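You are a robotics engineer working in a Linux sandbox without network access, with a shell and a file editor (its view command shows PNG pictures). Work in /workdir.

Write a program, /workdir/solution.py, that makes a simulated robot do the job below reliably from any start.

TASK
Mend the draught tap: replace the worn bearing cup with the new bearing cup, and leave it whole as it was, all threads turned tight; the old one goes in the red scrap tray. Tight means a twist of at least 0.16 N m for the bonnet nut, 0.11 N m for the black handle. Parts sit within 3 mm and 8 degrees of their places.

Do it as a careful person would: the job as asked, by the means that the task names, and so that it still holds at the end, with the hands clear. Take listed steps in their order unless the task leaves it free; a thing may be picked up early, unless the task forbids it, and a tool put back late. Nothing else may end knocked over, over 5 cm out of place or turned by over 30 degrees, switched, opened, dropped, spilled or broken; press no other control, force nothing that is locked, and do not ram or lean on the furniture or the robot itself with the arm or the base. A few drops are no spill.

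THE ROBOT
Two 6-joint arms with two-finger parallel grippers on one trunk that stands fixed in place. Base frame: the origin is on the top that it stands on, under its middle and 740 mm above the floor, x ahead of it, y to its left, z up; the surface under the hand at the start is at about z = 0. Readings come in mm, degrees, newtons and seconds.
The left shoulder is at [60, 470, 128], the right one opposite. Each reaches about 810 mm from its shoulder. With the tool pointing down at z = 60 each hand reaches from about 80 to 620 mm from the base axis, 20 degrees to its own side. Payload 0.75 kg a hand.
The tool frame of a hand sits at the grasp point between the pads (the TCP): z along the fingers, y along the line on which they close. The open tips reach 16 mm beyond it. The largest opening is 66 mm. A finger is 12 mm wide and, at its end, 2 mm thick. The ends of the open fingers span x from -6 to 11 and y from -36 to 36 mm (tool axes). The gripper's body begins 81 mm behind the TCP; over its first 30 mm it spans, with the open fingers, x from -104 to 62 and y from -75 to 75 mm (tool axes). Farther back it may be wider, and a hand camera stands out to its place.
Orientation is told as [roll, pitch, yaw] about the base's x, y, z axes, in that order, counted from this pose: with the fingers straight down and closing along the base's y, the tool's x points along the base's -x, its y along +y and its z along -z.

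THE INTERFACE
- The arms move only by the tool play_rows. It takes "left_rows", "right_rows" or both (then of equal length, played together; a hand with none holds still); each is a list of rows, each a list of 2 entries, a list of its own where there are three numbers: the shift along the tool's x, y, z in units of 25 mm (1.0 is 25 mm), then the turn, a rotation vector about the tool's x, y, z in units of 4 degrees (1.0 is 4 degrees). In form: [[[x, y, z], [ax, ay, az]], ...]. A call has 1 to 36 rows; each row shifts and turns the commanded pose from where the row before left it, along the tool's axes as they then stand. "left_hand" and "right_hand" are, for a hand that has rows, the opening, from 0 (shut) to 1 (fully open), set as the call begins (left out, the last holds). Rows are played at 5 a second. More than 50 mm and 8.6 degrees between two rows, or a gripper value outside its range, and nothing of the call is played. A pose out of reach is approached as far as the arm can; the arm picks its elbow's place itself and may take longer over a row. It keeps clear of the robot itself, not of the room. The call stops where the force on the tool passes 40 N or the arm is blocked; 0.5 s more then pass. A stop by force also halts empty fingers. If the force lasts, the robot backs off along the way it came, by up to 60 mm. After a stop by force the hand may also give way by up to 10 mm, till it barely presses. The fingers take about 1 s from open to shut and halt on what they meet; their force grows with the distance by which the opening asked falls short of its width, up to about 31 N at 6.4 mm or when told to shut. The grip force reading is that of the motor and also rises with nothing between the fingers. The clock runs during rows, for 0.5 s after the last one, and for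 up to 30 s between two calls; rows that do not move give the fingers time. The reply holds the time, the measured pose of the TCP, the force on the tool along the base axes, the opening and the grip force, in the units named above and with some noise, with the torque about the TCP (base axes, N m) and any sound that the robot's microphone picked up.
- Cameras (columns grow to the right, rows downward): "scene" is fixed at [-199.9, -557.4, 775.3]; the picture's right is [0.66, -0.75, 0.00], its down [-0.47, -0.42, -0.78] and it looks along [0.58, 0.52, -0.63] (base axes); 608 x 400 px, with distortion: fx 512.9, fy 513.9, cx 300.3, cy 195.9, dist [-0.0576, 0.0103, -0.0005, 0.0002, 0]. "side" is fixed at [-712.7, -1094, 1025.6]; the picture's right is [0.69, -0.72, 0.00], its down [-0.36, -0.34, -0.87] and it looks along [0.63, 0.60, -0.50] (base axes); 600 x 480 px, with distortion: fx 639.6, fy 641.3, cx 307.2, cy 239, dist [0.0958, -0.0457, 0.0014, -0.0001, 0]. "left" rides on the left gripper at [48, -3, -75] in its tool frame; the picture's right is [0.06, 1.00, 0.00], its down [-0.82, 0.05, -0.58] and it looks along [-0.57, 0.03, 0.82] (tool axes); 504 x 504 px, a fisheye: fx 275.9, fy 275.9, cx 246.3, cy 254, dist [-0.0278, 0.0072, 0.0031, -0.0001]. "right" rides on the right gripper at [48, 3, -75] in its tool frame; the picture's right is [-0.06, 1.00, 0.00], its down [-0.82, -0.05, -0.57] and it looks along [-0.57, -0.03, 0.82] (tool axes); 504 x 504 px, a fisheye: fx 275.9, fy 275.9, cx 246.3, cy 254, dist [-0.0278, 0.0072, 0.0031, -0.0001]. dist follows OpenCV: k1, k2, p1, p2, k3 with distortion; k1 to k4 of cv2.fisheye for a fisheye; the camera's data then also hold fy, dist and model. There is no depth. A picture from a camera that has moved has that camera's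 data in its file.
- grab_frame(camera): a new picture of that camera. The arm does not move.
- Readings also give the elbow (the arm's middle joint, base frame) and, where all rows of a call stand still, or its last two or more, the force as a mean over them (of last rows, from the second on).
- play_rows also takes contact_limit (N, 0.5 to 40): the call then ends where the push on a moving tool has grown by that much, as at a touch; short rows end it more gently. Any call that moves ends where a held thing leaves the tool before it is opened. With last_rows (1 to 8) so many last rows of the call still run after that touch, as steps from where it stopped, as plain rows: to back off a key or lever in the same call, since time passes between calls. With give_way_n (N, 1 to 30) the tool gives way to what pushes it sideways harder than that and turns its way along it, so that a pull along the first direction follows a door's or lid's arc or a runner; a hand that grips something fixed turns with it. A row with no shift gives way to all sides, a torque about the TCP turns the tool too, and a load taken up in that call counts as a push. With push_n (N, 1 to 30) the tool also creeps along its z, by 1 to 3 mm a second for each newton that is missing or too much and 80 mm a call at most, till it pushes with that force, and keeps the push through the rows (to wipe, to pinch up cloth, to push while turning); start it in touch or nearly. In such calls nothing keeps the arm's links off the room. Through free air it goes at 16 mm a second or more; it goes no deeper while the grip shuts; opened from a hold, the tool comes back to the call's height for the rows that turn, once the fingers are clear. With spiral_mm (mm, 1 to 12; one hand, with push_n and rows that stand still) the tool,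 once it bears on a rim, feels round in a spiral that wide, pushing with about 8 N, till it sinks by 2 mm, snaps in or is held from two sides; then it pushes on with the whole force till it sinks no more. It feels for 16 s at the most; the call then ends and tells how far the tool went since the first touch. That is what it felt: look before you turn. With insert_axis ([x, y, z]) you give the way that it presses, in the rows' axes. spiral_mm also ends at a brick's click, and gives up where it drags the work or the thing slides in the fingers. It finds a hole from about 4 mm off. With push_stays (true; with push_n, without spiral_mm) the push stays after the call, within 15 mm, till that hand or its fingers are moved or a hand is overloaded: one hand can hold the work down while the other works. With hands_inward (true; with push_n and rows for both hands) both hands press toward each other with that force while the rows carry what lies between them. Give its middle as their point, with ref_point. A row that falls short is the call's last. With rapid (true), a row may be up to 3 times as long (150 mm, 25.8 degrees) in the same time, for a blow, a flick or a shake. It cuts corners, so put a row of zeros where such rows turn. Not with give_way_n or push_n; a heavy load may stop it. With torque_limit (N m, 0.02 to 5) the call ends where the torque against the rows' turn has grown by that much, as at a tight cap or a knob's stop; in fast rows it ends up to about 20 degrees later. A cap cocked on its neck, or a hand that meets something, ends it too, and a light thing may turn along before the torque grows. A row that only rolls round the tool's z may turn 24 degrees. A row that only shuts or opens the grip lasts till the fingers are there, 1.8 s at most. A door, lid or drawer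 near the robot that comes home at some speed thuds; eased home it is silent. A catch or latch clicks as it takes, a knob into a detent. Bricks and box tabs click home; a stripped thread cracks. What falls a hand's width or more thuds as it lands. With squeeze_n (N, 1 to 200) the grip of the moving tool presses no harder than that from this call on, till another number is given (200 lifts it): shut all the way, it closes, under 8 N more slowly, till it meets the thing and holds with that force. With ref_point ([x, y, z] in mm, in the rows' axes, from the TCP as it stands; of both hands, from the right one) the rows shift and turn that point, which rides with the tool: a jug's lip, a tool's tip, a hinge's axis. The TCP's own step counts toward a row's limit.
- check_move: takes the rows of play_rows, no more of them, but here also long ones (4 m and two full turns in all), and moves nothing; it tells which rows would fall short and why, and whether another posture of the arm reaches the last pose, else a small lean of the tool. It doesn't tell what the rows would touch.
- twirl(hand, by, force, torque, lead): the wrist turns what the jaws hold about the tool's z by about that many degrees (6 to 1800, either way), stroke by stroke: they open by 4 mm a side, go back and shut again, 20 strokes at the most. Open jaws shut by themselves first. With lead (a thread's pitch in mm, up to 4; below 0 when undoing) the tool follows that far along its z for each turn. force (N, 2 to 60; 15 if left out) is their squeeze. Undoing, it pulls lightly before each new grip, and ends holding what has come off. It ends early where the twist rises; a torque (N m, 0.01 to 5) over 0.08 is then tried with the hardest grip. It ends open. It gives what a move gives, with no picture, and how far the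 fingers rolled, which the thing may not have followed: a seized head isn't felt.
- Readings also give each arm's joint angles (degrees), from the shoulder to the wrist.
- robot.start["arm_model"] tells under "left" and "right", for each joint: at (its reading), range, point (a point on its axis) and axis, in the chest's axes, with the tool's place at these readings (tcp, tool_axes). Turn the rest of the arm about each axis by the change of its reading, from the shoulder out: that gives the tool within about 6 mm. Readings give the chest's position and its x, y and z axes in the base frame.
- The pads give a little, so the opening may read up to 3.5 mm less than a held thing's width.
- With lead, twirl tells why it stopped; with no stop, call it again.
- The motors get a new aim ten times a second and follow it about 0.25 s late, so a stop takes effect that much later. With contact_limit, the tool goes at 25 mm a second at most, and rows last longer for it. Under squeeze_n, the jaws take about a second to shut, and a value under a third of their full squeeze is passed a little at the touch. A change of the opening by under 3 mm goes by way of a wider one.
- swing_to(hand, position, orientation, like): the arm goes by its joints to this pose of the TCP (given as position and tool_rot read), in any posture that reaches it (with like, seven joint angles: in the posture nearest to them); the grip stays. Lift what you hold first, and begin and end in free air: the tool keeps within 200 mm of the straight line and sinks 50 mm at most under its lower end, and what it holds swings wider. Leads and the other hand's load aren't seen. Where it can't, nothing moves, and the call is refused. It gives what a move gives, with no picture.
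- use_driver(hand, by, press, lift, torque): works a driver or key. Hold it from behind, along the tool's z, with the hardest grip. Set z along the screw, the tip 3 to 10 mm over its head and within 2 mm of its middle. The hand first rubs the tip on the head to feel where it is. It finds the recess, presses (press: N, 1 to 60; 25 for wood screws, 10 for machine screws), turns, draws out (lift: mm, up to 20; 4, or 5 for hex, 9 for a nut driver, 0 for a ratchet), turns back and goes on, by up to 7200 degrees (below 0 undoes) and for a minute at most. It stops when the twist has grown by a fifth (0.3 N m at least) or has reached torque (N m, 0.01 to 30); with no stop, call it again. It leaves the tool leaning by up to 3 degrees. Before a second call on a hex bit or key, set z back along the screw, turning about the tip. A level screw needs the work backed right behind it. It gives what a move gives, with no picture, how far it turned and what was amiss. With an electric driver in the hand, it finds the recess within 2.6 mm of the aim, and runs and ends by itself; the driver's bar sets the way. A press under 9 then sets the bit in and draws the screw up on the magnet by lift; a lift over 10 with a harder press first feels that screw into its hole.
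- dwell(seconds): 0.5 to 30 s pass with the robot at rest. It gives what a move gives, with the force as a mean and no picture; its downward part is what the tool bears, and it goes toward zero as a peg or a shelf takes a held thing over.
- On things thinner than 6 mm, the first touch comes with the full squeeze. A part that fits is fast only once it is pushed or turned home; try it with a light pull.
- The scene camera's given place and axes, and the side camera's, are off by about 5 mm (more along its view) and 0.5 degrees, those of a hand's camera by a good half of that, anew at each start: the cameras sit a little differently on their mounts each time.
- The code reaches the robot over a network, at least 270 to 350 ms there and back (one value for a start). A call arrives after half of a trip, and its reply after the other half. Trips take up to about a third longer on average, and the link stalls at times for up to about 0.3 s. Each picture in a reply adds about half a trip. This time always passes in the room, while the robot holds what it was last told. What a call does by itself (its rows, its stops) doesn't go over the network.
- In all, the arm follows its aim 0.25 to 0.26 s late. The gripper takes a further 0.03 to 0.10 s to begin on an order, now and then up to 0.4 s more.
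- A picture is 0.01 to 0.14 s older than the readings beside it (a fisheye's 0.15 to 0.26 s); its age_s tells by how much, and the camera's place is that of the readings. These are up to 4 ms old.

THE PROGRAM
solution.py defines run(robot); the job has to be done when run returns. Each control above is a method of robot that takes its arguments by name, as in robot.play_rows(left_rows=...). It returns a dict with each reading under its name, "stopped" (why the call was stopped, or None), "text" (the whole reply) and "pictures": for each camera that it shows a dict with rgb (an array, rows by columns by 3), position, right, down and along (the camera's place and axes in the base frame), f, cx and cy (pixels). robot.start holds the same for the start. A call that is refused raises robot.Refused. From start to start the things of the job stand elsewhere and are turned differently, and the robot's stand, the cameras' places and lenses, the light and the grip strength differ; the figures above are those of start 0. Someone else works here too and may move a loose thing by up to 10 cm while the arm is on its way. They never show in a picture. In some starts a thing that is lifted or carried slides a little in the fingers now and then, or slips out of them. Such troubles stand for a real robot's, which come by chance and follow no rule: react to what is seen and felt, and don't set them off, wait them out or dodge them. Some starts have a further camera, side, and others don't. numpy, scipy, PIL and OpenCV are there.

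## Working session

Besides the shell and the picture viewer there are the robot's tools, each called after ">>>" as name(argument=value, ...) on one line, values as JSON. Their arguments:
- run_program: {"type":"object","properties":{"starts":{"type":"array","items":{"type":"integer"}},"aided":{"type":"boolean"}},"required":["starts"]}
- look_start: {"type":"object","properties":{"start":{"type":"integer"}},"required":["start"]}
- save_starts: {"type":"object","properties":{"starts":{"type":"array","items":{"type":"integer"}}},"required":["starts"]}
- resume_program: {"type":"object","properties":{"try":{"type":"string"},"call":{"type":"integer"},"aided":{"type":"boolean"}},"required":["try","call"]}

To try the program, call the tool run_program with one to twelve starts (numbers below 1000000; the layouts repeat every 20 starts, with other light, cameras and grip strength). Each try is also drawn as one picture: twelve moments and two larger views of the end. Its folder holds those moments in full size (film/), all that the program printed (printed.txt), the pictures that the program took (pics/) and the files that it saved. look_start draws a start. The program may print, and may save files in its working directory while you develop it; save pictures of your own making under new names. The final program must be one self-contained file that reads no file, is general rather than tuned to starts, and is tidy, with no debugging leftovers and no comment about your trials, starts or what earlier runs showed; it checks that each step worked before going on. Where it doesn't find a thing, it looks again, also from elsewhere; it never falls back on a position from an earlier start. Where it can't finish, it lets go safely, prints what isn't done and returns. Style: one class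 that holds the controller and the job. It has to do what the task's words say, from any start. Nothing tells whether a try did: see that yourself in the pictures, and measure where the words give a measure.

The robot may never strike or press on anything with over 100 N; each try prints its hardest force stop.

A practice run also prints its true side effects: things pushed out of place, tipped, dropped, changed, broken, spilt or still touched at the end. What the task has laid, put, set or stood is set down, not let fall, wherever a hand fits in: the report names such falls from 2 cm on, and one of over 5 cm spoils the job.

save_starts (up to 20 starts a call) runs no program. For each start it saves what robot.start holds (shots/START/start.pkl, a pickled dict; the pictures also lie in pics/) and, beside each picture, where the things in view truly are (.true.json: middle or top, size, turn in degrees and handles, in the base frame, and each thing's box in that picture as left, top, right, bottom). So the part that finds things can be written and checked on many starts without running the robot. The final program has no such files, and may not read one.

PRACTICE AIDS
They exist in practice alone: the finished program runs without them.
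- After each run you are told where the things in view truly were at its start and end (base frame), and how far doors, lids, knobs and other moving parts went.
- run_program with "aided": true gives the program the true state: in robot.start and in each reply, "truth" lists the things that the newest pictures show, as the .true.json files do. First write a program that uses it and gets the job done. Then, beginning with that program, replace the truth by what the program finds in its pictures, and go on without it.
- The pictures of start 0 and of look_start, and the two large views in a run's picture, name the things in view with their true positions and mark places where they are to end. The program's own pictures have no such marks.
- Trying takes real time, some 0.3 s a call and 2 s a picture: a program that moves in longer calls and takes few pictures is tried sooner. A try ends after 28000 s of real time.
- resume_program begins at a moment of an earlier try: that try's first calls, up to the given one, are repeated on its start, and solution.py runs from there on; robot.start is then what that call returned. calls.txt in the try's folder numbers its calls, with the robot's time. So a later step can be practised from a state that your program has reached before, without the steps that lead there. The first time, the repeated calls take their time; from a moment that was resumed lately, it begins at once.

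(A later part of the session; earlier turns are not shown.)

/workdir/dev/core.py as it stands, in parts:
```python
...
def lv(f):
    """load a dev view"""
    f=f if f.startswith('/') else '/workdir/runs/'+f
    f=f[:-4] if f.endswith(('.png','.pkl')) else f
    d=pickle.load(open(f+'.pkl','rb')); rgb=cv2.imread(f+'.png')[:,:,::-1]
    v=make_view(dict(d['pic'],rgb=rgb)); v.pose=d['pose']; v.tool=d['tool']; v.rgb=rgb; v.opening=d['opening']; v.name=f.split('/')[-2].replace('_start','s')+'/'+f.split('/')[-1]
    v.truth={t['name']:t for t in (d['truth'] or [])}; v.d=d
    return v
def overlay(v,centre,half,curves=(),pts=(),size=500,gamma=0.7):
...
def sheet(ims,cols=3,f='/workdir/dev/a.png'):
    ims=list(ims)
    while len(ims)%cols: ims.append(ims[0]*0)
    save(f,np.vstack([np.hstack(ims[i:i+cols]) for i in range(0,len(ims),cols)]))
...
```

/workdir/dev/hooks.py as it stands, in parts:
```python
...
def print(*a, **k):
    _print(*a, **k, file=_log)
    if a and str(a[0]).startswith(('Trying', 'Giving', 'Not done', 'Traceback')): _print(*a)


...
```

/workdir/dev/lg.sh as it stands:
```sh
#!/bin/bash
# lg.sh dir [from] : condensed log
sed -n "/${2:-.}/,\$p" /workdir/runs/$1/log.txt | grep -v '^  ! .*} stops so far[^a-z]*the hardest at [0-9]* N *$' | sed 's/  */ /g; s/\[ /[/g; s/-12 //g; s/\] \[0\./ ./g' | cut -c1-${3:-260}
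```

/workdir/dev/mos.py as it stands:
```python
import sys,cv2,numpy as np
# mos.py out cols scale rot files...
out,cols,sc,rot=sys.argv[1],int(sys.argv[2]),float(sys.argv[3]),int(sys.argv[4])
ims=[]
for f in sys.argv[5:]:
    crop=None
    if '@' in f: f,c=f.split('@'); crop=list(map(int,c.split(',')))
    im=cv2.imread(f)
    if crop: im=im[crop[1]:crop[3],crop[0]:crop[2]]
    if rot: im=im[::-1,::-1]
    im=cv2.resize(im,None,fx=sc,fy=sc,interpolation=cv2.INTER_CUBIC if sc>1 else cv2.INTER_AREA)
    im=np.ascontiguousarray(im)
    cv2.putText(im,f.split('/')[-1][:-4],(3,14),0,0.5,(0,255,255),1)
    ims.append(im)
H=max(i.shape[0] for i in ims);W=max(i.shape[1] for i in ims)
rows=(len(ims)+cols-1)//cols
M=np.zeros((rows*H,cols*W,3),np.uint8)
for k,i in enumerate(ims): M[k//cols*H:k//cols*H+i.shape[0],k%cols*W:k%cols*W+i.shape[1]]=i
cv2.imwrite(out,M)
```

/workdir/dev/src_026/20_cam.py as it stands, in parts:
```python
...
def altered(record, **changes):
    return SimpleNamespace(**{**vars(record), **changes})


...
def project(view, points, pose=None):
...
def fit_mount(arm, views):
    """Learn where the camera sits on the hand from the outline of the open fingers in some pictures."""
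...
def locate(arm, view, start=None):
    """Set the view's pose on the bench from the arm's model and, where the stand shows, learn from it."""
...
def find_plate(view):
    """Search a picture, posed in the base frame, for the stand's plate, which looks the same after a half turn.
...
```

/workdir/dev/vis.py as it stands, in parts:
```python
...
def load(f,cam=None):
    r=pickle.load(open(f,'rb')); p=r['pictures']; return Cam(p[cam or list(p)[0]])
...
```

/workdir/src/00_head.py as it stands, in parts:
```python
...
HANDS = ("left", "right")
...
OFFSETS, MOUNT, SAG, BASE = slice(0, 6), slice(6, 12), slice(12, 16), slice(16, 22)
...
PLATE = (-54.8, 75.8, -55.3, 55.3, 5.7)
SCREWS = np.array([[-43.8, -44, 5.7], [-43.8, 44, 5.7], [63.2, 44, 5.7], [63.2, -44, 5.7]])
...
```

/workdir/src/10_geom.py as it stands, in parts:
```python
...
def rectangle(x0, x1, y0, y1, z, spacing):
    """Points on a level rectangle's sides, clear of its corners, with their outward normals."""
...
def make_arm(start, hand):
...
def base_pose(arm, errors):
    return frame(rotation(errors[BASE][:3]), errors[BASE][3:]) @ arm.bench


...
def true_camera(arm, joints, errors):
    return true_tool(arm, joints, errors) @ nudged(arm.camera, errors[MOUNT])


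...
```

>>> run_program(starts=[47,48,41,42,43,44], aided=true)

```text
start 47: the program ran to its end; ended at 1421 s after 630 calls; force stops 0; side effects: none; picture: runs/028_start47/film.png
truly, at the start (base frame, mm): new bearing cup middle [235.0, -132.0, 9.0], turned -117.0 degrees; brass collar middle [345.0, 70.0, 130.0], turned -90.0 degrees; bonnet nut middle [345.0, 70.0, 109.0], turned -90.0 degrees; black handle middle [345.0, 70.0, 174.0], turned -90.0 degrees; tap scrap top [335.0, -89.0, 4.0], turned 80.0 degrees; red scrap tray middle [335.0, -89.0, 14.0], turned 80.0 degrees; peg board middle [345.0, 320.0, 16.0], turned -90.0 degrees; leaflet middle [608.0, -234.0, 133.0], turned -80.0 degrees
truly, at the end (base frame, mm): new bearing cup middle [345.0, 70.0, 103.0], turned -18.0 degrees; brass collar middle [345.0, 70.0, 130.0], turned 81.0 degrees; bonnet nut middle [345.0, 70.0, 109.0], turned -39.0 degrees; black handle middle [345.0, 70.0, 174.0], turned -92.0 degrees; worn bearing cup middle [335.0, -91.0, 13.0], turned -59.0 degrees; tap scrap top [335.0, -88.0, 4.0], turned 80.0 degrees; peg board middle [345.0, 320.0, 16.0], turned -90.0 degrees; leaflet middle [608.0, -234.0, 133.0], turned -80.0 degrees
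Trying again: the friction washer left the fingers.
Trying again: the new bearing cup left the fingers.
Trying again: the brass collar left the fingers.

start 48: the program ran to its end; ended at 67 s after 29 calls; force stops 0; side effects: none; picture: runs/028_start48/film.png
truly, at the start (base frame, mm): new bearing cup middle [414.0, -34.0, 9.0], turned 34.0 degrees; brass collar middle [345.0, 70.0, 130.0], turned -90.0 degrees; bonnet nut middle [345.0, 70.0, 109.0], turned -90.0 degrees; black handle middle [345.0, 70.0, 174.0], turned -90.0 degrees; tap scrap top [355.0, -220.0, 4.0], turned -90.0 degrees; red scrap tray middle [355.0, -220.0, 14.0], turned -90.0 degrees; leaflet middle [559.0, -89.0, 133.0], turned -91.0 degrees; peg board middle [345.0, 320.0, 16.0], turned -90.0 degrees
truly, at the end (base frame, mm): new bearing cup middle [414.0, -34.0, 9.0], turned 34.0 degrees; brass collar middle [345.0, 70.0, 130.0], turned -90.0 degrees; bonnet nut middle [345.0, 70.0, 109.0], turned -90.0 degrees; black handle middle [345.0, 70.0, 174.0], turned -90.0 degrees; tap scrap top [355.0, -220.0, 4.0], turned -90.0 degrees; peg board middle [345.0, 320.0, 16.0], turned -90.0 degrees; leaflet middle [559.0, -89.0, 133.0], turned -91.0 degrees; red scrap tray middle [355.0, -220.0, 14.0], turned -90.0 degrees
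Traceback (most recent call last):
  File "solution.py", line 1775, in run
    try: s.mend()
         ~~~~~~^^
  File "solution.py", line 1588, in mend
    self.work = self.use(min(self.arms, key=lambda arm: level_distance(shoulder(arm), 0)))
                ~~~~~~~~^^^^^^^^^^^^^^^^^^^^^^^^^^^^^^^^^^^^^^^^^^^^^^^^^^^^^^^^^^^^^^^^^^
  File "solution.py", line 1017, in use
    self.study(arm)
    ~~~~~~~~~~^^^^^
  File "solution.py", line 1761, in g
    try: return f(self, *a, **k)
                ~^^^^^^^^^^^^^^^
  File "solution.py", line 1086, in study
    raise Unfinished(f"the {arm.name} hand's camera cannot make out the tap's plate")
<run_path>.Unfinished: the left hand's camera cannot make out the tap's plate

Giving up: the left hand's camera cannot make out the tap's plate.
Not done: strip the black handle, strip the brass collar, strip the bonnet nut, strip the friction washer, scrap the worn bearing cup, refit the new bearing cup, refit the friction washer, refit the bonnet nut, refit the brass collar, refit the black handle, straighten the black handle

start 41: the program ran to its end; ended at 409 s after 147 calls; force stops 0; side effects: none; picture: runs/028_start41/film.png
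truly, at the start (base frame, mm): new bearing cup middle [357.0, -128.0, 9.0], turned 139.0 degrees; brass collar middle [245.0, 20.0, 130.0], turned -90.0 degrees; bonnet nut middle [245.0, 20.0, 109.0], turned -90.0 degrees; black handle middle [245.0, 20.0, 174.0], turned -90.0 degrees; tap scrap top [255.0, -270.0, 4.0], turned -90.0 degrees; red scrap tray middle [255.0, -270.0, 14.0], turned -90.0 degrees; leaflet middle [549.0, -196.0, 133.0], turned -89.0 degrees; peg board middle [245.0, 270.0, 16.0], turned -90.0 degrees
truly, at the end (base frame, mm): ball lever middle [245.0, 20.0, 111.0], turned -85.0 degrees; new bearing cup middle [357.0, -128.0, 9.0], turned 139.0 degrees; brass collar middle [245.0, 21.0, 130.0], turned -90.0 degrees; bonnet nut middle [245.0, 20.0, 109.0], turned -90.0 degrees; black handle middle [129.0, 165.0, 12.0], turned -139.0 degrees; tap scrap top [255.0, -270.0, 4.0], turned -90.0 degrees; peg board middle [246.0, 270.0, 16.0], turned -90.0 degrees; red scrap tray middle [255.0, -270.0, 14.0], turned -90.0 degrees; leaflet middle [549.0, -196.0, 133.0], turned -89.0 degrees
Trying again: the black handle left the fingers.
Trying again: the left hand does not come to its place.
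Trying again: the left hand does not come to its place.
Trying again: the left hand does not come to its place.
Trying again: the left hand does not come to its place.
Traceback (most recent call last):
  File "solution.py", line 1775, in run
    try: s.mend()
         ~~~~~~^^
  File "solution.py", line 1592, in mend
    self.attempt(*self.steps[0])
    ~~~~~~~~~~~~^^^^^^^^^^^^^^^^
  File "solution.py", line 1583, in attempt
    raise Unfinished(trouble)
<run_path>.Unfinished: the left hand does not come to its place

Giving up: the left hand does not come to its place.
Not done: strip the black handle, strip the brass collar, strip the bonnet nut, strip the friction washer, scrap the worn bearing cup, refit the new bearing cup, refit the friction washer, refit the bonnet nut, refit the brass collar, refit the black handle, straighten the black handle

start 42: the program ran to its end; ended at 1694 s after 736 calls; force stops 0; side effects: none; picture: runs/028_start42/film.png
truly, at the start (base frame, mm): new bearing cup middle [393.0, -75.0, 9.0], turned 140.0 degrees; brass collar middle [345.0, 70.0, 130.0], turned -90.0 degrees; bonnet nut middle [345.0, 70.0, 109.0], turned -90.0 degrees; black handle middle [345.0, 70.0, 174.0], turned -90.0 degrees; tap scrap top [247.0, -130.0, 4.0], turned 34.0 degrees; red scrap tray middle [247.0, -130.0, 14.0], turned 34.0 degrees; peg board middle [345.0, 320.0, 16.0], turned -90.0 degrees; leaflet middle [605.0, -188.0, 133.0], turned -108.0 degrees
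truly, at the end (base frame, mm): new bearing cup middle [345.0, 70.0, 103.0], turned 116.0 degrees; brass collar middle [345.0, 70.0, 130.0], turned -123.0 degrees; bonnet nut middle [345.0, 70.0, 109.0], turned -161.0 degrees; black handle middle [345.0, 70.0, 174.0], turned -153.0 degrees; worn bearing cup middle [252.0, -138.0, 13.0], turned -74.0 degrees; tap scrap top [247.0, -131.0, 4.0], turned 34.0 degrees; peg board middle [345.0, 320.0, 16.0], turned -90.0 degrees; red scrap tray middle [247.0, -131.0, 14.0], turned 34.0 degrees
Trying again: the black handle left the fingers.
Trying again: the bonnet nut left the fingers.
Trying again: the brass collar left the fingers.

start 43: the program ran to its end; ended at 1316 s after 598 calls; force stops 0; side effects: none; picture: runs/028_start43/film.png
truly, at the start (base frame, mm): new bearing cup middle [310.0, -230.0, 9.0], turned -139.0 degrees; brass collar middle [345.0, -30.0, 130.0], turned -90.0 degrees; bonnet nut middle [345.0, -30.0, 109.0], turned -90.0 degrees; black handle middle [345.0, -30.0, 174.0], turned -90.0 degrees; tap scrap top [355.0, -320.0, 4.0], turned -90.0 degrees; red scrap tray middle [355.0, -320.0, 14.0], turned -90.0 degrees; leaflet middle [519.0, -348.0, 133.0], turned -91.0 degrees; peg board middle [345.0, 220.0, 16.0], turned -90.0 degrees
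truly, at the end (base frame, mm): new bearing cup middle [345.0, -30.0, 103.0], turned -127.0 degrees; brass collar middle [345.0, -30.0, 130.0], turned -92.0 degrees; bonnet nut middle [345.0, -30.0, 109.0], turned -106.0 degrees; black handle middle [345.0, -30.0, 174.0], turned 149.0 degrees; worn bearing cup middle [359.0, -319.0, 13.0], turned -149.0 degrees; tap scrap top [355.0, -320.0, 4.0], turned -90.0 degrees; red scrap tray middle [355.0, -320.0, 14.0], turned -90.0 degrees; leaflet middle [519.0, -348.0, 133.0], turned -91.0 degrees; peg board middle [345.0, 220.0, 16.0], turned -90.0 degrees
Trying again: the black handle left the fingers.
Trying again: the bonnet nut left the fingers.
Trying again: the black handle left the fingers.

start 44: the program ran to its end; ended at 1604 s after 690 calls; force stops 0; side effects: none; picture: runs/028_start44/film.png
truly, at the start (base frame, mm): new bearing cup middle [333.0, -218.0, 9.0], turned -79.0 degrees; brass collar middle [345.0, 70.0, 130.0], turned -90.0 degrees; bonnet nut middle [345.0, 70.0, 109.0], turned -90.0 degrees; black handle middle [345.0, 70.0, 174.0], turned -90.0 degrees; tap scrap top [375.0, -56.0, 4.0], turned -84.0 degrees; red scrap tray middle [375.0, -56.0, 14.0], turned -84.0 degrees; peg board middle [345.0, 320.0, 16.0], turned -90.0 degrees; leaflet middle [603.0, -216.0, 133.0], turned -99.0 degrees
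truly, at the end (base frame, mm): new bearing cup middle [345.0, 70.0, 103.0], turned -70.0 degrees; brass collar middle [345.0, 70.0, 130.0], turned 8.0 degrees; bonnet nut middle [345.0, 70.0, 109.0], turned 107.0 degrees; black handle middle [345.0, 70.0, 174.0], turned -86.0 degrees; worn bearing cup middle [379.0, -61.0, 13.0], turned -61.0 degrees; tap scrap top [375.0, -56.0, 4.0], turned -84.0 degrees; peg board middle [345.0, 320.0, 16.0], turned -90.0 degrees; leaflet middle [603.0, -216.0, 133.0], turned -99.0 degrees
Trying again: the bonnet nut left the fingers.
Trying again: the bonnet nut left the fingers.
Trying again: the bonnet nut left the fingers.
Trying again: the brass collar left the fingers.
```

```bash
cd /workdir/dev; ./lg.sh 028_start48 . 200 | head -20; ls ../runs/028_start48; ./lg.sh 028_start41 DROPPING 260 | head -70; python3 mos.py a.png 4 0.75 1 ../runs/028_start48/v0*.png
```

```text
orient [0 t=0] left
DROPS [('black handle', 'strip'), ('friction washer', 'strip'), ('bonnet nut', 'strip')]
orient [9 t=19] right
study [17 t=46] left
None None None None None (16, 7.7) Traceback (most recent call last):
 File "solution.py", line 1775, in run
 try: s.mend()
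 ~~~~~~^^
 File "solution.py", line 1588, in mend
 self.work = self.use(min(self.arms, key=lambda arm: level_distance(shoulder(arm), 0)))
 ~~~~~~~~^^^^^^^^^^^^^^^^^^^^^^^^^^^^^^^^^^^^^^^^^^^^^^^^^^^^^^^^^^^^^^^^^^
 File "solution.py", line 1017, in use
 self.study(arm)
 ~~~~~~~~~~^^^^^
 File "solution.py", line 1761, in g
 try: return f(self, *a, **k)
 ~^^^^^^^^^^^^^^^
 File "solution.py", line 1086, in study
 raise Unfinished(f"the {arm.name} hand's camera cannot make out the tap's plate")
<run_path>.Unfinished: the left hand's camera cannot make out the tap's plate
calls.txt
chart.png
film
film.png
log.txt
pics
printed.txt
solution.py
trace.txt
v003_l_orient.pkl
v003_l_orient.png
v005_l_orient.pkl
v005_l_orient.png
v007_l_orient.pkl
v007_l_orient.png
v009_l_orient.pkl
v009_l_orient.png
v012_r_orient.pkl
v012_r_orient.png
v014_r_orient.pkl
v014_r_orient.png
v016_r_orient.pkl
v016_r_orient.png
v019_l_study.pkl
v019_l_study.png
v021_l_study.pkl
v021_l_study.png
v023_l_study.pkl
v023_l_study.png
v025_l_study.pkl
v025_l_study.png
v027_l_study.pkl
v027_l_study.png
v029_l_study.pkl
v029_l_study.png
DROPPING ('black handle', 'strip') at [-139.3 177.7 131.3]
 ! [57 t=145.0] {'left_hand': 0.4772727272727273} heard: thud
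Trying again: the black handle left the fingers.
recover [58 t=147] black handle
strip [60 t=149] black handle
 pick_up [60 t=149] black handle
 look_over [60 t=149] left black handle [-133.1 144.9 85.9]
 sightings black handle 1 [-115.5 143. 0. ] [-71.3 24.7 0. ] [92. -140. 0.] true (array([-116., 145., 12.]), 88)
 stand_up [62 t=152] black handle [-115.5 143. 0. ]
 examine [62 t=152] left black handle [-115.5 143. 0. ]
 sightings black handle 3 [-116.8 146.4 0. ] [-72. 37. 0.] [-17. 82. 0.] true (array([-116., 145., 12.]), 88)
 lies black handle near [-116.8 146.4 0. ] -> (array([-115.6, 144.8, 11.2]), array([0.6, -0.8, 0. ])) true (array([-116., 145., 12.]), 88, -139.0)
 turn_over [68 t=167] left black handle [-115.6 144.8 11.2 .6 -0.8 0. ]
Trying again: the left hand does not come to its place.
recover [79 t=200] black handle
strip [81 t=204] black handle
 pick_up [81 t=204] black handle
 look_over [81 t=204] left black handle [-115.6 144.8 0. ]
 sightings black handle 1 [-123. 156. 0.] [-68. 23. 0.] [77. -134. 0.] true (array([-116., 145., 12.]), 88)
 stand_up [83 t=213] black handle [-123. 156. 0.]
 examine [83 t=213] left black handle [-123. 156. 0.]
 sightings black handle 3 [-118. 149. 0.] [-75. 42. 0.] [-18.4 87.2 0. ] true (array([-116., 145., 12.]), 88)
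 lies black handle near [-118. 149. 0.] -> (array([-116.5, 145.2, 11.2]), array([0.6, -0.8, 0. ])) true (array([-116., 145., 12.]), 88, -139.0)
 turn_over [89 t=228] left black handle [-116.5 145.2 11.2 .6 -0.8 0. ]
Trying again: the left hand does not come to its place.
recover [100 t=264] black handle
strip [102 t=269] black handle
 pick_up [102 t=269] black handle
 look_over [102 t=269] left black handle [-116.5 145.2 0. ]
 sightings black handle 1 [-122.8 155.2 0. ] [-67.3 24.7 0. ] [78. -137. 0.] true (array([-116., 145., 12.]), 88)
 stand_up [104 t=277] black handle [-122.8 155.2 0. ]
 examine [104 t=277] left black handle [-122.8 155.2 0. ]
 sightings black handle 3 [-118. 149. 0.] [-73. 42. 0.] [-17.7 86. 0. ] true (array([-116., 145., 12.]), 88)
 lies black handle near [-118. 149. 0.] -> (array([-116.5, 145.2, 11.2]), array([0.6, -0.8, 0. ])) true (array([-116., 145., 12.]), 88, -139.0)
 turn_over [110 t=293] left black handle [-116.5 145.2 11.2 .6 -0.8 0. ]
Trying again: the left hand does not come to its place.
recover [121 t=327] black handle
strip [123 t=332] black handle
 pick_up [123 t=332] black handle
 look_over [123 t=332] left black handle [-116.5 145.2 0. ]
 sightings black handle 1 [-119.3 149.3 0. ] [-68. 22.7 0. ] [80. -137. 0.] true (array([-116., 145., 12.]), 88)
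 stand_up [125 t=340] black handle [-119.3 149.3 0. ]
 examine [125 t=340] left black handle [-119.3 149.3 0. ]
 sightings black handle 3 [-118. 148. 0.] [-73. 38. 0.] [-17. 83. 0.] true (array([-116., 145., 12.]), 88)
 lies black handle near [-118. 148. 0.] -> (array([-115.6, 144.8, 11.2]), array([0.6, -0.8, 0. ])) true (array([-116., 145., 12.]), 88, -139.0)
 turn_over [131 t=355] left black handle [-115.6 144.8 11.2 .6 -0.8 0. ]
Trying again: the left hand does not come to its place.
Traceback (most recent call last):
 File "solution.py", line 1775, in run
 try: s.mend()
 ~~~~~~^^
 File "solution.py", line 1592, in mend
 self.attempt(*self.steps[0])
 ~~~~~~~~~~~~^^^^^^^^^^^^^^^^
 File "solution.py", line 1583, in attempt
 raise Unfinished(trouble)
<run_path>.Unfinished: the left hand does not come to its place

give_up [143 t=394] the left hand does not come to its place
Giving up: the left hand does not come to its place.
Not done: strip the black handle, strip the brass collar, strip the bonnet nut, strip the friction washer, scrap the worn bearing cup, refit the new bearing cup, refit the friction washer, refit the bonnet nut, refit the brass collar, refit the black handle, s
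end 147 409.2 cpu 92
```

View /workdir/dev/a.png

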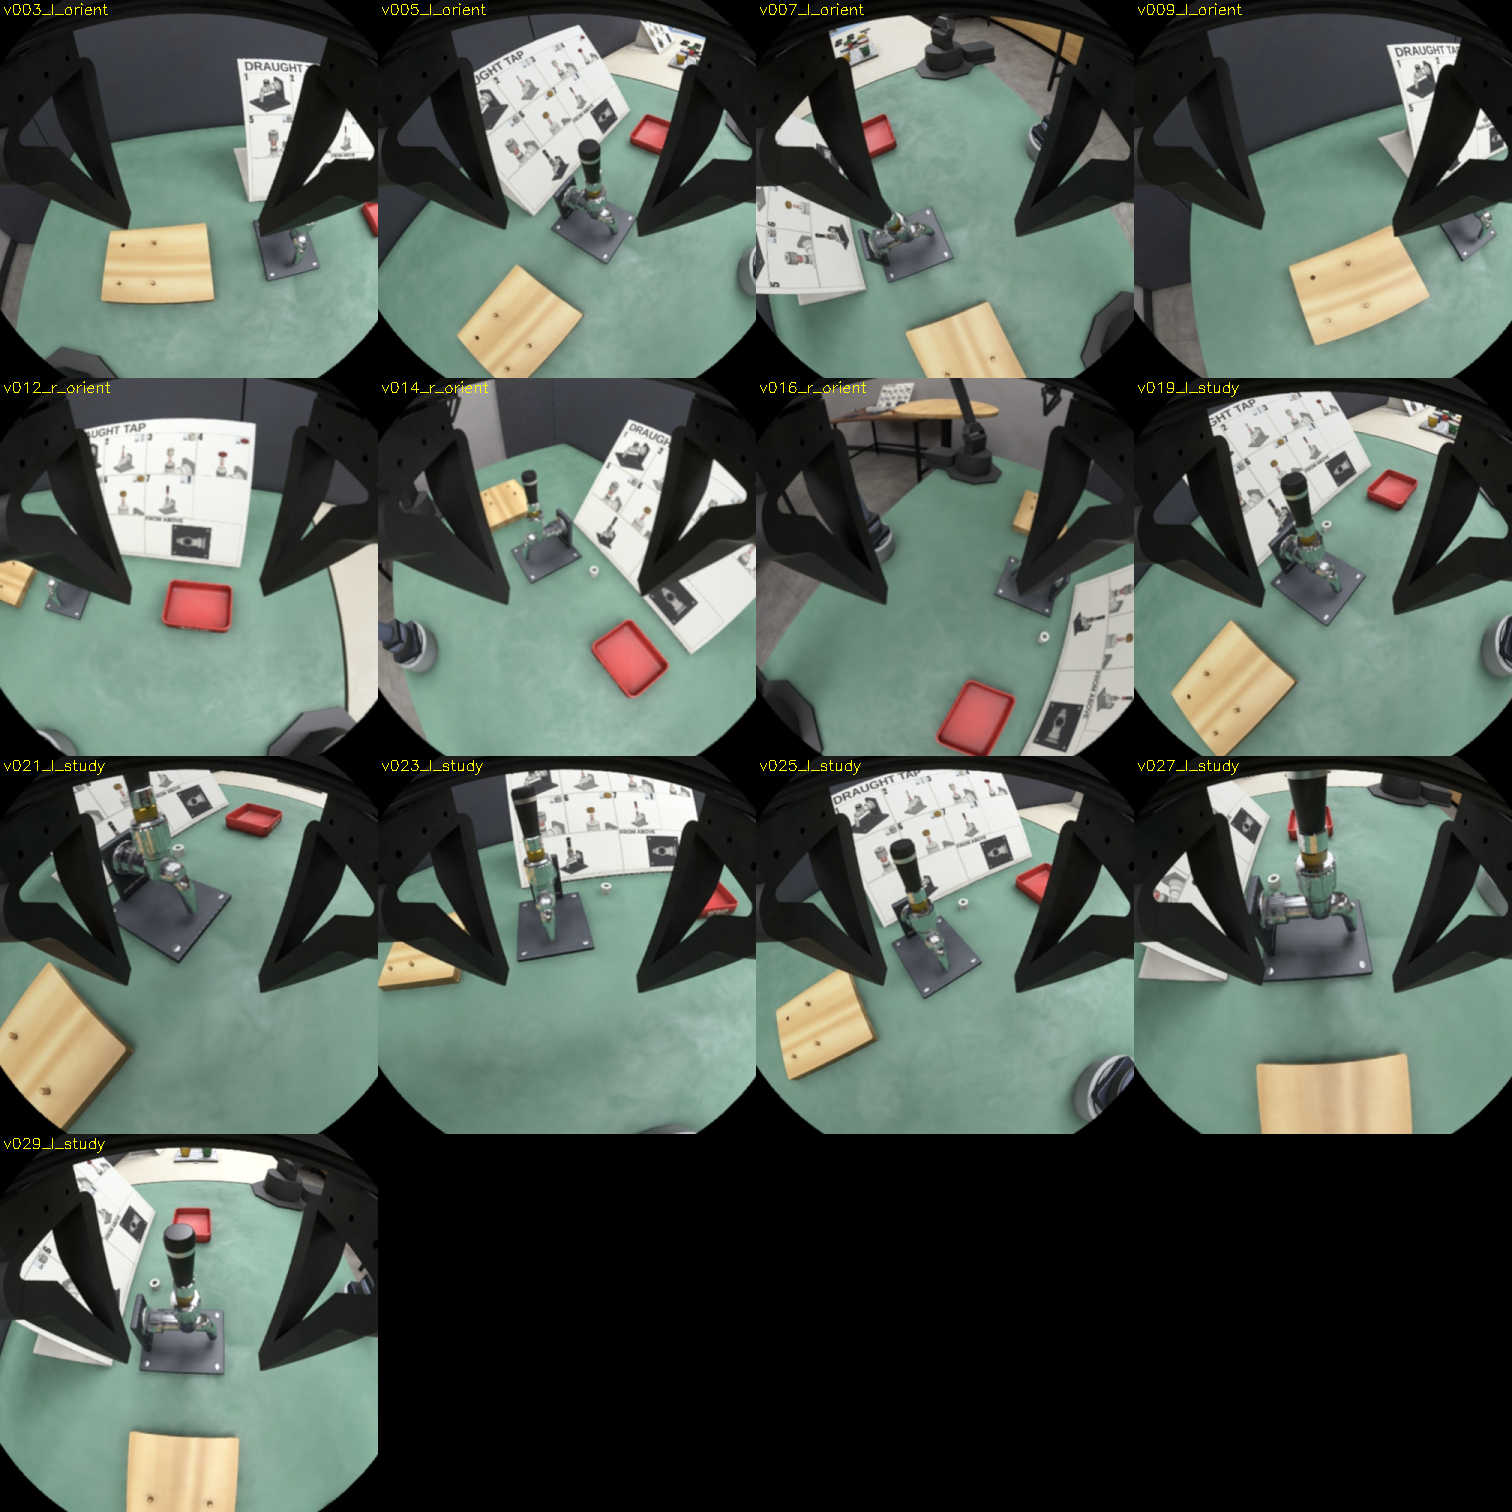

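```bash
cd /workdir/dev; cat q17.py; cat > r9.py <<'E'
from core import *
ims=[]
for f in sorted(glob.glob('/workdir/runs/028_start48/v0*_l_*.pkl')):
    v=lv(f); print(v.name, v.d['errors'][BASE], np.degrees(v.d['errors'][:6]), v.d['errors'][MOUNT]); print(v.d['bench'][:3,3])
    if 'study' in f:
        pts=np.vstack([rectangle(*PLATE,3)[0],SCREWS,[[0,0,z] for z in range(90,212,4)]])
        ims.append(overlay(v,project(v,[10,0,30]),120,[project(v,pts)],size=480))
sheet(ims,3)
E
python3 r9.py; sed -n '/^7[0-9] /p' ../runs/028_start41/trace.txt | cut -c1-260
```

```text
from core import *
import sys,time
_share=share
for d in sorted(glob.glob('/workdir/runs/'+sys.argv[1])):
    S=int(d.split('start')[-1]); st=pickle.load(open(f'/workdir/shots/{S%20}/start.pkl','rb'))
    for h in HANDS:
        V=[lv(f) for f in sorted(glob.glob(d+f'/v*_{h[0]}_orient.pkl'))]
        arm=make_arm(st,h)
        if not V: continue
        for v in V: v.joints=v.d['joints']
        G=[]
        def share(v,m,p):
            r=_share(v,m,p); G.append(round(float(r),2)); return r
        t=time.time(); m=fit_mount(arm,V); ok=find_tap(arm,V); B=base_pose(arm,arm.errors)
        print(d[-12:],h,len(V),m,ok,B[:3,3],round(np.degrees(np.arctan2(B[1,0],B[0,0]))),G,round(time.time()-t,1))
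028s48/v003_l_orient [0. 0. 0. 0. 0. 0.] [0. 0. 0. 0. 0. 0.] [0. 0. 0. 0. 0. 0.]
[0. 0. 0.]
028s48/v005_l_orient [0. 0. 0. 0. 0. 0.] [0. 0. 0. 0. 0. 0.] [0. 0. 0. 0. 0. 0.]
[0. 0. 0.]
028s48/v007_l_orient [0. 0. 0. 0. 0. 0.] [0. 0. 0. 0. 0. 0.] [0. 0. 0. 0. 0. 0.]
[0. 0. 0.]
028s48/v009_l_orient [0. 0. 0. 0. 0. 0.] [0. 0. 0. 0. 0. 0.] [ 0.   -0.01  0.   -1.15  1.28 -0.5 ]
[0. 0. 0.]
028s48/v019_l_study [ -0.     0.     0.06 -32.55  24.47  -3.05] [ 0.23  0.29 -0.01 -3.74 -3.85 -3.  ] [ 0.   -0.01  0.   -1.15  1.25 -0.49]
[ 14.47 297.42   0.  ]
028s48/v021_l_study [ -0.     0.     0.06 -32.55  24.47  -3.05] [ 0.23  0.29 -0.01 -3.74 -3.85 -3.  ] [ 0.   -0.01  0.   -1.15  1.25 -0.49]
[ 14.47 297.42   0.  ]
028s48/v023_l_study [ -0.     0.     0.06 -32.55  24.47  -3.05] [ 0.23  0.29 -0.01 -3.74 -3.85 -3.  ] [ 0.   -0.01  0.   -1.15  1.25 -0.49]
[ 14.47 297.42   0.  ]
028s48/v025_l_study [ -0.     0.     0.06 -32.55  24.47  -3.05] [ 0.23  0.29 -0.01 -3.74 -3.85 -3.  ] [ 0.   -0.01  0.   -1.15  1.25 -0.49]
[ 14.47 297.42   0.  ]
028s48/v027_l_study [ -0.     0.     0.06 -32.55  24.47  -3.05] [ 0.23  0.29 -0.01 -3.74 -3.85 -3.  ] [ 0.   -0.01  0.   -1.15  1.25 -0.49]
[ 14.47 297.42   0.  ]
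028s48/v029_l_study [  0.     0.01   0.02 -41.24  36.11   3.33] [-0.04 -0.59  0.51 -4.62 -3.77 -1.29] [ 0.   -0.01  0.   -1.2   1.34 -0.53]
[ 14.47 297.42   0.  ]
70 lower_to/settle_at l n=18 tool [-114.7  142.6   40.3] aim-read [-0.7  0.5  1.1] rot [0.1 0.6 0.3] op 54.0 F [-0.5, 1.1, -1.1] q [  69.8   27.8   97.4    9.9   95.  -165.7]
71 turn_over/lower_to l n=3 tool [-114.6  141.4   30.9] aim-read [-0.5  2.1 -1.3] rot [0.4 0.9 0.4] op 54.0 F [-0.9, 2.0, 0.8] q [  69.8   29.1   97.4   10.1   93.9 -166. ]
72 turn_over/lower_to l n=2 tool [-114.1  141.1   24.7] aim-read [-0.8  3.7 -2.5] rot [0.6 1.  0.3] op 54.0 F [0.3, -1.7, 1.7] q [  69.7   29.8   97.6   10.1   92.9 -166.2]
73 turn_over/lower_to l n=2 tool [-114.4  141.2   24.2] aim-read [-0.7  5.1 -7.4] rot [0.7 1.1 0.2] op 53.6 F [-0.3, -1.7, 10.5] q [  69.6   29.9   97.6   10.2   92.9 -166.2]
74 turn_over/lower_to l n=1 tool [-115.2  141.5   23.6] aim-read [ 0.1  5.8 -9.2] rot [ 0.9  1.  -0. ] op 53.5 F [-0.7, -4.2, 14.1] q [  69.6   29.8   97.9   10.5   92.6 -166.2]
75 turn_over/lower_to l n=1 tool [-115.3  141.5   23.5] aim-read [  0.7   6.6 -11.2] rot [ 1.1  1.1 -0.1] op 53.2 F [-1.1, -4.0, 16.3] q [  69.6   29.8   97.9   10.5   92.6 -166.2]
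76 turn_over/lower_to l n=1 tool [-115.4  141.6   23.3] aim-read [  1.3   7.4 -13.1] rot [ 1.2  1.2 -0.1] op 53.0 F [-1.8, -5.8, 21.3] q [  69.6   29.8   97.9   10.5   92.6 -166.2]
77 turn_over/lower_to l n=1 tool [-115.4  141.7   23.3] aim-read [  1.9   8.  -15.2] rot [ 1.4  1.1 -0. ] op 53.0 F [-2.1, -2.5, 24.4] q [  69.6   29.8   98.    10.5   92.6 -166.4]
78 turn_over/lower_to l n=1 tool [-115.5  141.9   23.3] aim-read [  2.6   8.6 -17.2] rot [1.6 1.1 0. ] op 52.9 F [-2.4, -4.2, 25.7] q [  69.6   29.8   98.    10.5   92.5 -166.5]
79 turn_over/lower_to l n=1 tool [-115.5  141.9   23.2] aim-read [  3.2   9.2 -19.1] rot [ 1.7  1.1 -0. ] op 52.9 F [-4.0, -2.5, 28.8] q [  69.6   29.8   98.    10.5   92.5 -166.5]
```

View /workdir/dev/a.png

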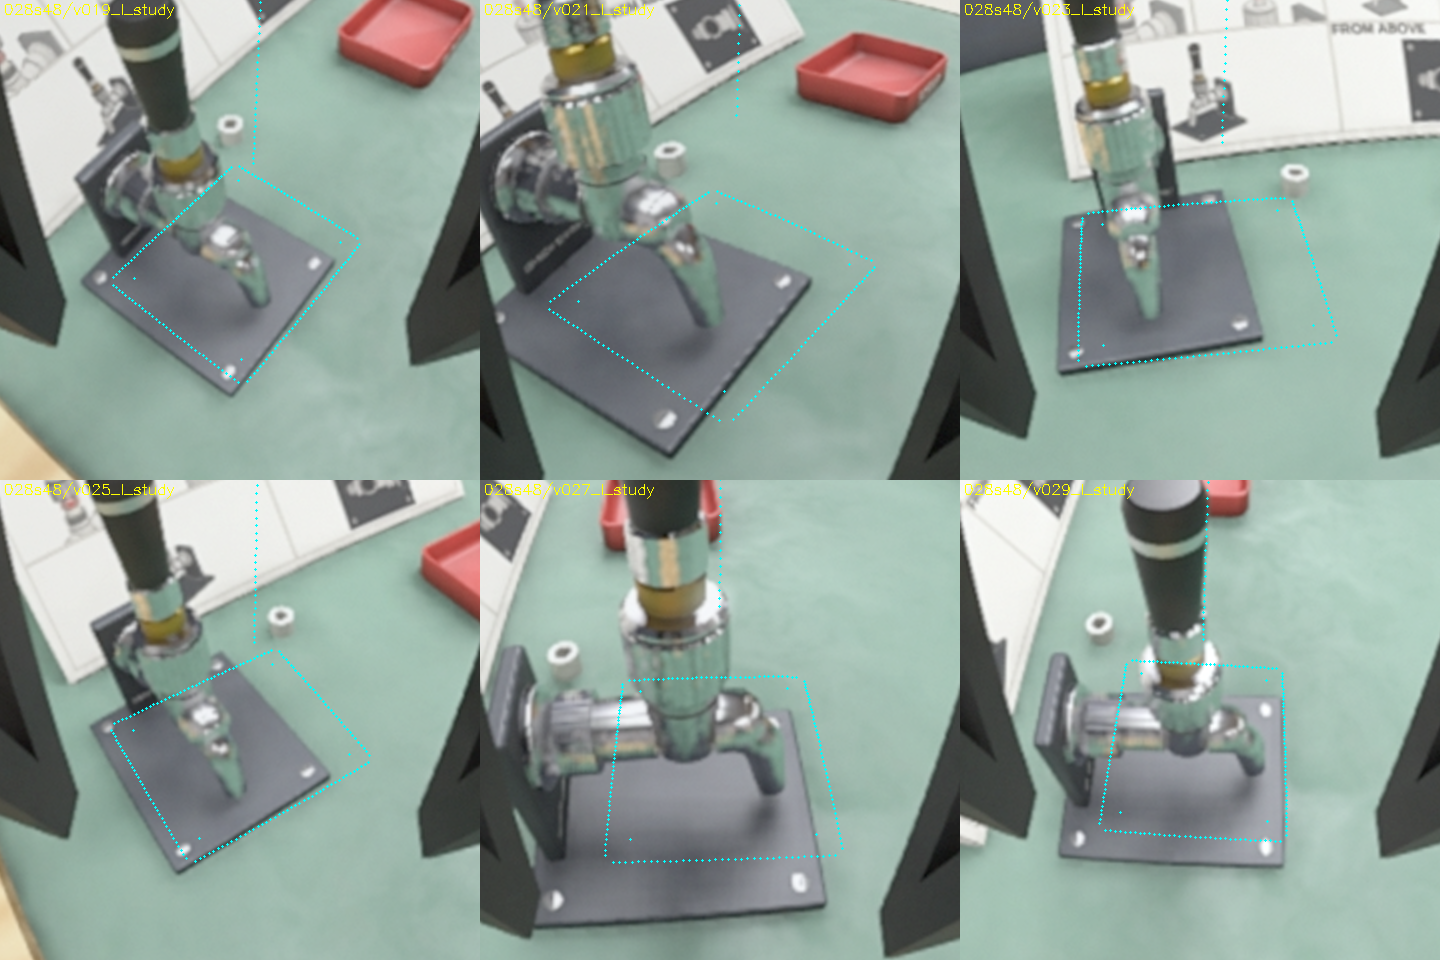

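```bash
cd /workdir/dev; cat > r10.py <<'E'
from core import *
import core,sys,time
from multiprocessing import Pool
def one(d):
    out=[]
    S=int(d.split('start')[-1]); st=pickle.load(open(f'/workdir/shots/{S%20}/start.pkl','rb'))
    for h in HANDS:
        V=[lv(f) for f in sorted(glob.glob(d+f'/v*_{h[0]}_orient.pkl'))]
        arm=make_arm(st,h)
        if not V: continue
        for v in V: v.joints=v.d['joints']
        fit_mount(arm,V); s=''
        for v in V:
            v.pose=true_camera(arm,v.joints,arm.errors); found=find_plate(v)
            if not found: s+=' | -'; continue
            trial=altered(arm,bench=found[0]); f0=locate(trial,v,found[1])
            fs=[f0 if o is v else locate(trial,o) for o in V]; B=base_pose(trial,trial.errors)
            s+=' | %d %s'%(round(np.degrees(np.arctan2(B[1,0],B[0,0]))),[f.support if f else 0 for f in fs])
        out.append(d[-11:]+' '+h[0]+s)
    return out
with Pool(8) as p:
    for o in p.map(one,sorted(glob.glob('/workdir/runs/'+sys.argv[1]))): print('\n'.join(o))
E
nproc; python3 r10.py '02[3-8]*_start*'
```

```text
2
023_start12 l | -176 [38, 26, 36] | - | -
023_start12 r | -1 [42, 43, 45] | -2 [42, 45, 44] | -1 [40, 43, 46]
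023_start13 l | 0 [44, 48, 46] | 0 [44, 48, 45] | 0 [44, 48, 46]
023_start13 r | - | 0 [30, 46, 45] | -1 [30, 46, 45]
023_start15 l | - | 2 [29, 45, 44] | 2 [28, 45, 44]
023_start15 r | 1 [47, 47, 49] | 2 [47, 47, 50] | 2 [46, 47, 49]
/023_start6 l | -1 [44, 47, 50] | -1 [44, 48, 50] | -1 [44, 48, 49]
/023_start6 r | - | -3 [30, 44, 43] | 2 [30, 45, 43]
024_start13 l | 0 [43, 48, 47] | 0 [44, 48, 47] | 0 [44, 48, 46]
024_start13 r | - | 0 [29, 46, 46] | -1 [30, 46, 46]
/024_start2 l | 0 [40, 46, 50] | -1 [42, 47, 50] | 0 [41, 45, 50]
/024_start2 r | - | 2 [30, 45, 44] | 2 [30, 45, 44]
/024_start3 l | - | 0 [30, 44, 44] | 0 [29, 44, 44]
/024_start3 r | - | 0 [31, 46, 47] | 1 [31, 46, 47]
/024_start4 l | 0 [44, 41, 45] | 0 [43, 41, 45] | 0 [43, 42, 45]
/024_start4 r | - | 1 [26, 33, 33] | 5 [26, 33, 33]
025_start11 l | 0 [38, 46, 40] | 0 [37, 45, 40] | 0 [37, 46, 40]
025_start11 r | - | 2 [26, 42, 40] | 2 [26, 42, 40]
025_start13 l | 0 [43, 48, 45] | 0 [44, 48, 45] | 0 [44, 48, 48]
025_start13 r | - | 0 [31, 46, 45] | -1 [31, 46, 45]
026_start20 l | 0 [41, 48, 51] | -1 [41, 48, 51] | 0 [41, 48, 51]
026_start20 r | - | 0 [29, 45, 42] | -
026_start27 l | 0 [44, 47, 46, 31, 58, 47, 46] | 0 [45, 47, 46, 31, 58, 47, 46] | 179 [41, 42, 44, 28, 55, 45, 42] | - | 0 [44, 47, 45, 31, 58, 47, 46] | 0 [45, 46, 46, 31, 58, 47, 46] | 0 [45, 47, 46, 31, 58, 47, 46]
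026_start28 l | - | 178 [39, 43, 45, 28, 55, 39, 24] | 1 [42, 45, 50, 30, 56, 37, 27] | - | -2 [24, 44, 51, 30, 57, 41, 27] | - | -
026_start29 l | 0 [43, 33, 46] | - | 0 [40, 33, 45]
026_start29 r | -1 [44, 37, 47] | - | -180 [41, 36, 48]
026_start30 l | -1 [45, 48, 51] | -1 [45, 48, 51] | -1 [45, 48, 52]
026_start30 r | - | -1 [29, 43, 30] | -
026_start34 l | 1 [42, 48, 49] | 0 [43, 47, 49] | 1 [43, 48, 50]
026_start34 r | - | -1 [31, 44, 42] | 2 [32, 44, 41]
026_start36 l | 0 [41, 47, 49, 33, 50, 44] | 0 [43, 47, 49, 33, 50, 44] | 0 [41, 47, 48, 33, 50, 44] | - | 0 [42, 47, 49, 33, 50, 44] | 0 [42, 47, 49, 33, 49, 44]
026_start36 r | - | -1 [26, 36, 35] | -
026_start37 l | -1 [47, 47, 52] | -1 [46, 47, 52] | -2 [46, 48, 53]
026_start37 r | - | 2 [27, 44, 43] | -
026_start38 l | -1 [45, 48, 50] | 0 [44, 48, 51] | -1 [44, 48, 52]
026_start38 r | - | 0 [24, 44, 39] | -
026_start39 l | 0 [44, 49, 47] | 0 [44, 49, 47] | 179 [42, 45, 46]
026_start39 r | - | 1 [26, 45, 41] | -178 [24, 41, 38]
027_start27 l | 1 [45, 47, 49] | 1 [45, 47, 49] | 1 [45, 46, 49]
027_start27 r | - | -1 [29, 44, 45] | -1 [29, 45, 45]
027_start45 l | -1 [45, 36, 45] | - | 0 [44, 35, 45]
027_start45 r | 1 [47, 43, 54] | - | -
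028_start41 l | 175 [41, 40, 42] | - | -3 [41, 39, 45]
028_start41 r | 2 [40, 29, 37] | - | -
028_start42 l | 0 [41, 47, 53] | 0 [41, 47, 53] | 0 [41, 47, 54]
028_start42 r | - | 2 [29, 45, 45] | 3 [29, 45, 44]
028_start43 l | - | 0 [29, 44, 42] | -1 [29, 44, 43]
028_start43 r | - | -1 [31, 49, 47] | 1 [31, 48, 47]
028_start44 l | 1 [43, 41, 43] | 1 [43, 43, 43] | 1 [42, 41, 43]
028_start44 r | - | - | 1 [26, 33, 34]
028_start47 l | 1 [45, 46, 47] | 1 [46, 46, 47] | 0 [45, 46, 48]
028_start47 r | - | -2 [28, 45, 45] | 0 [28, 45, 45]
028_start48 l | - | 0 [43, 48, 48, 30] | 1 [44, 46, 46, 30] | -84 [0, 0, 16, 34]
028_start48 r | - | 2 [29, 44, 45] | 2 [29, 44, 45]
```

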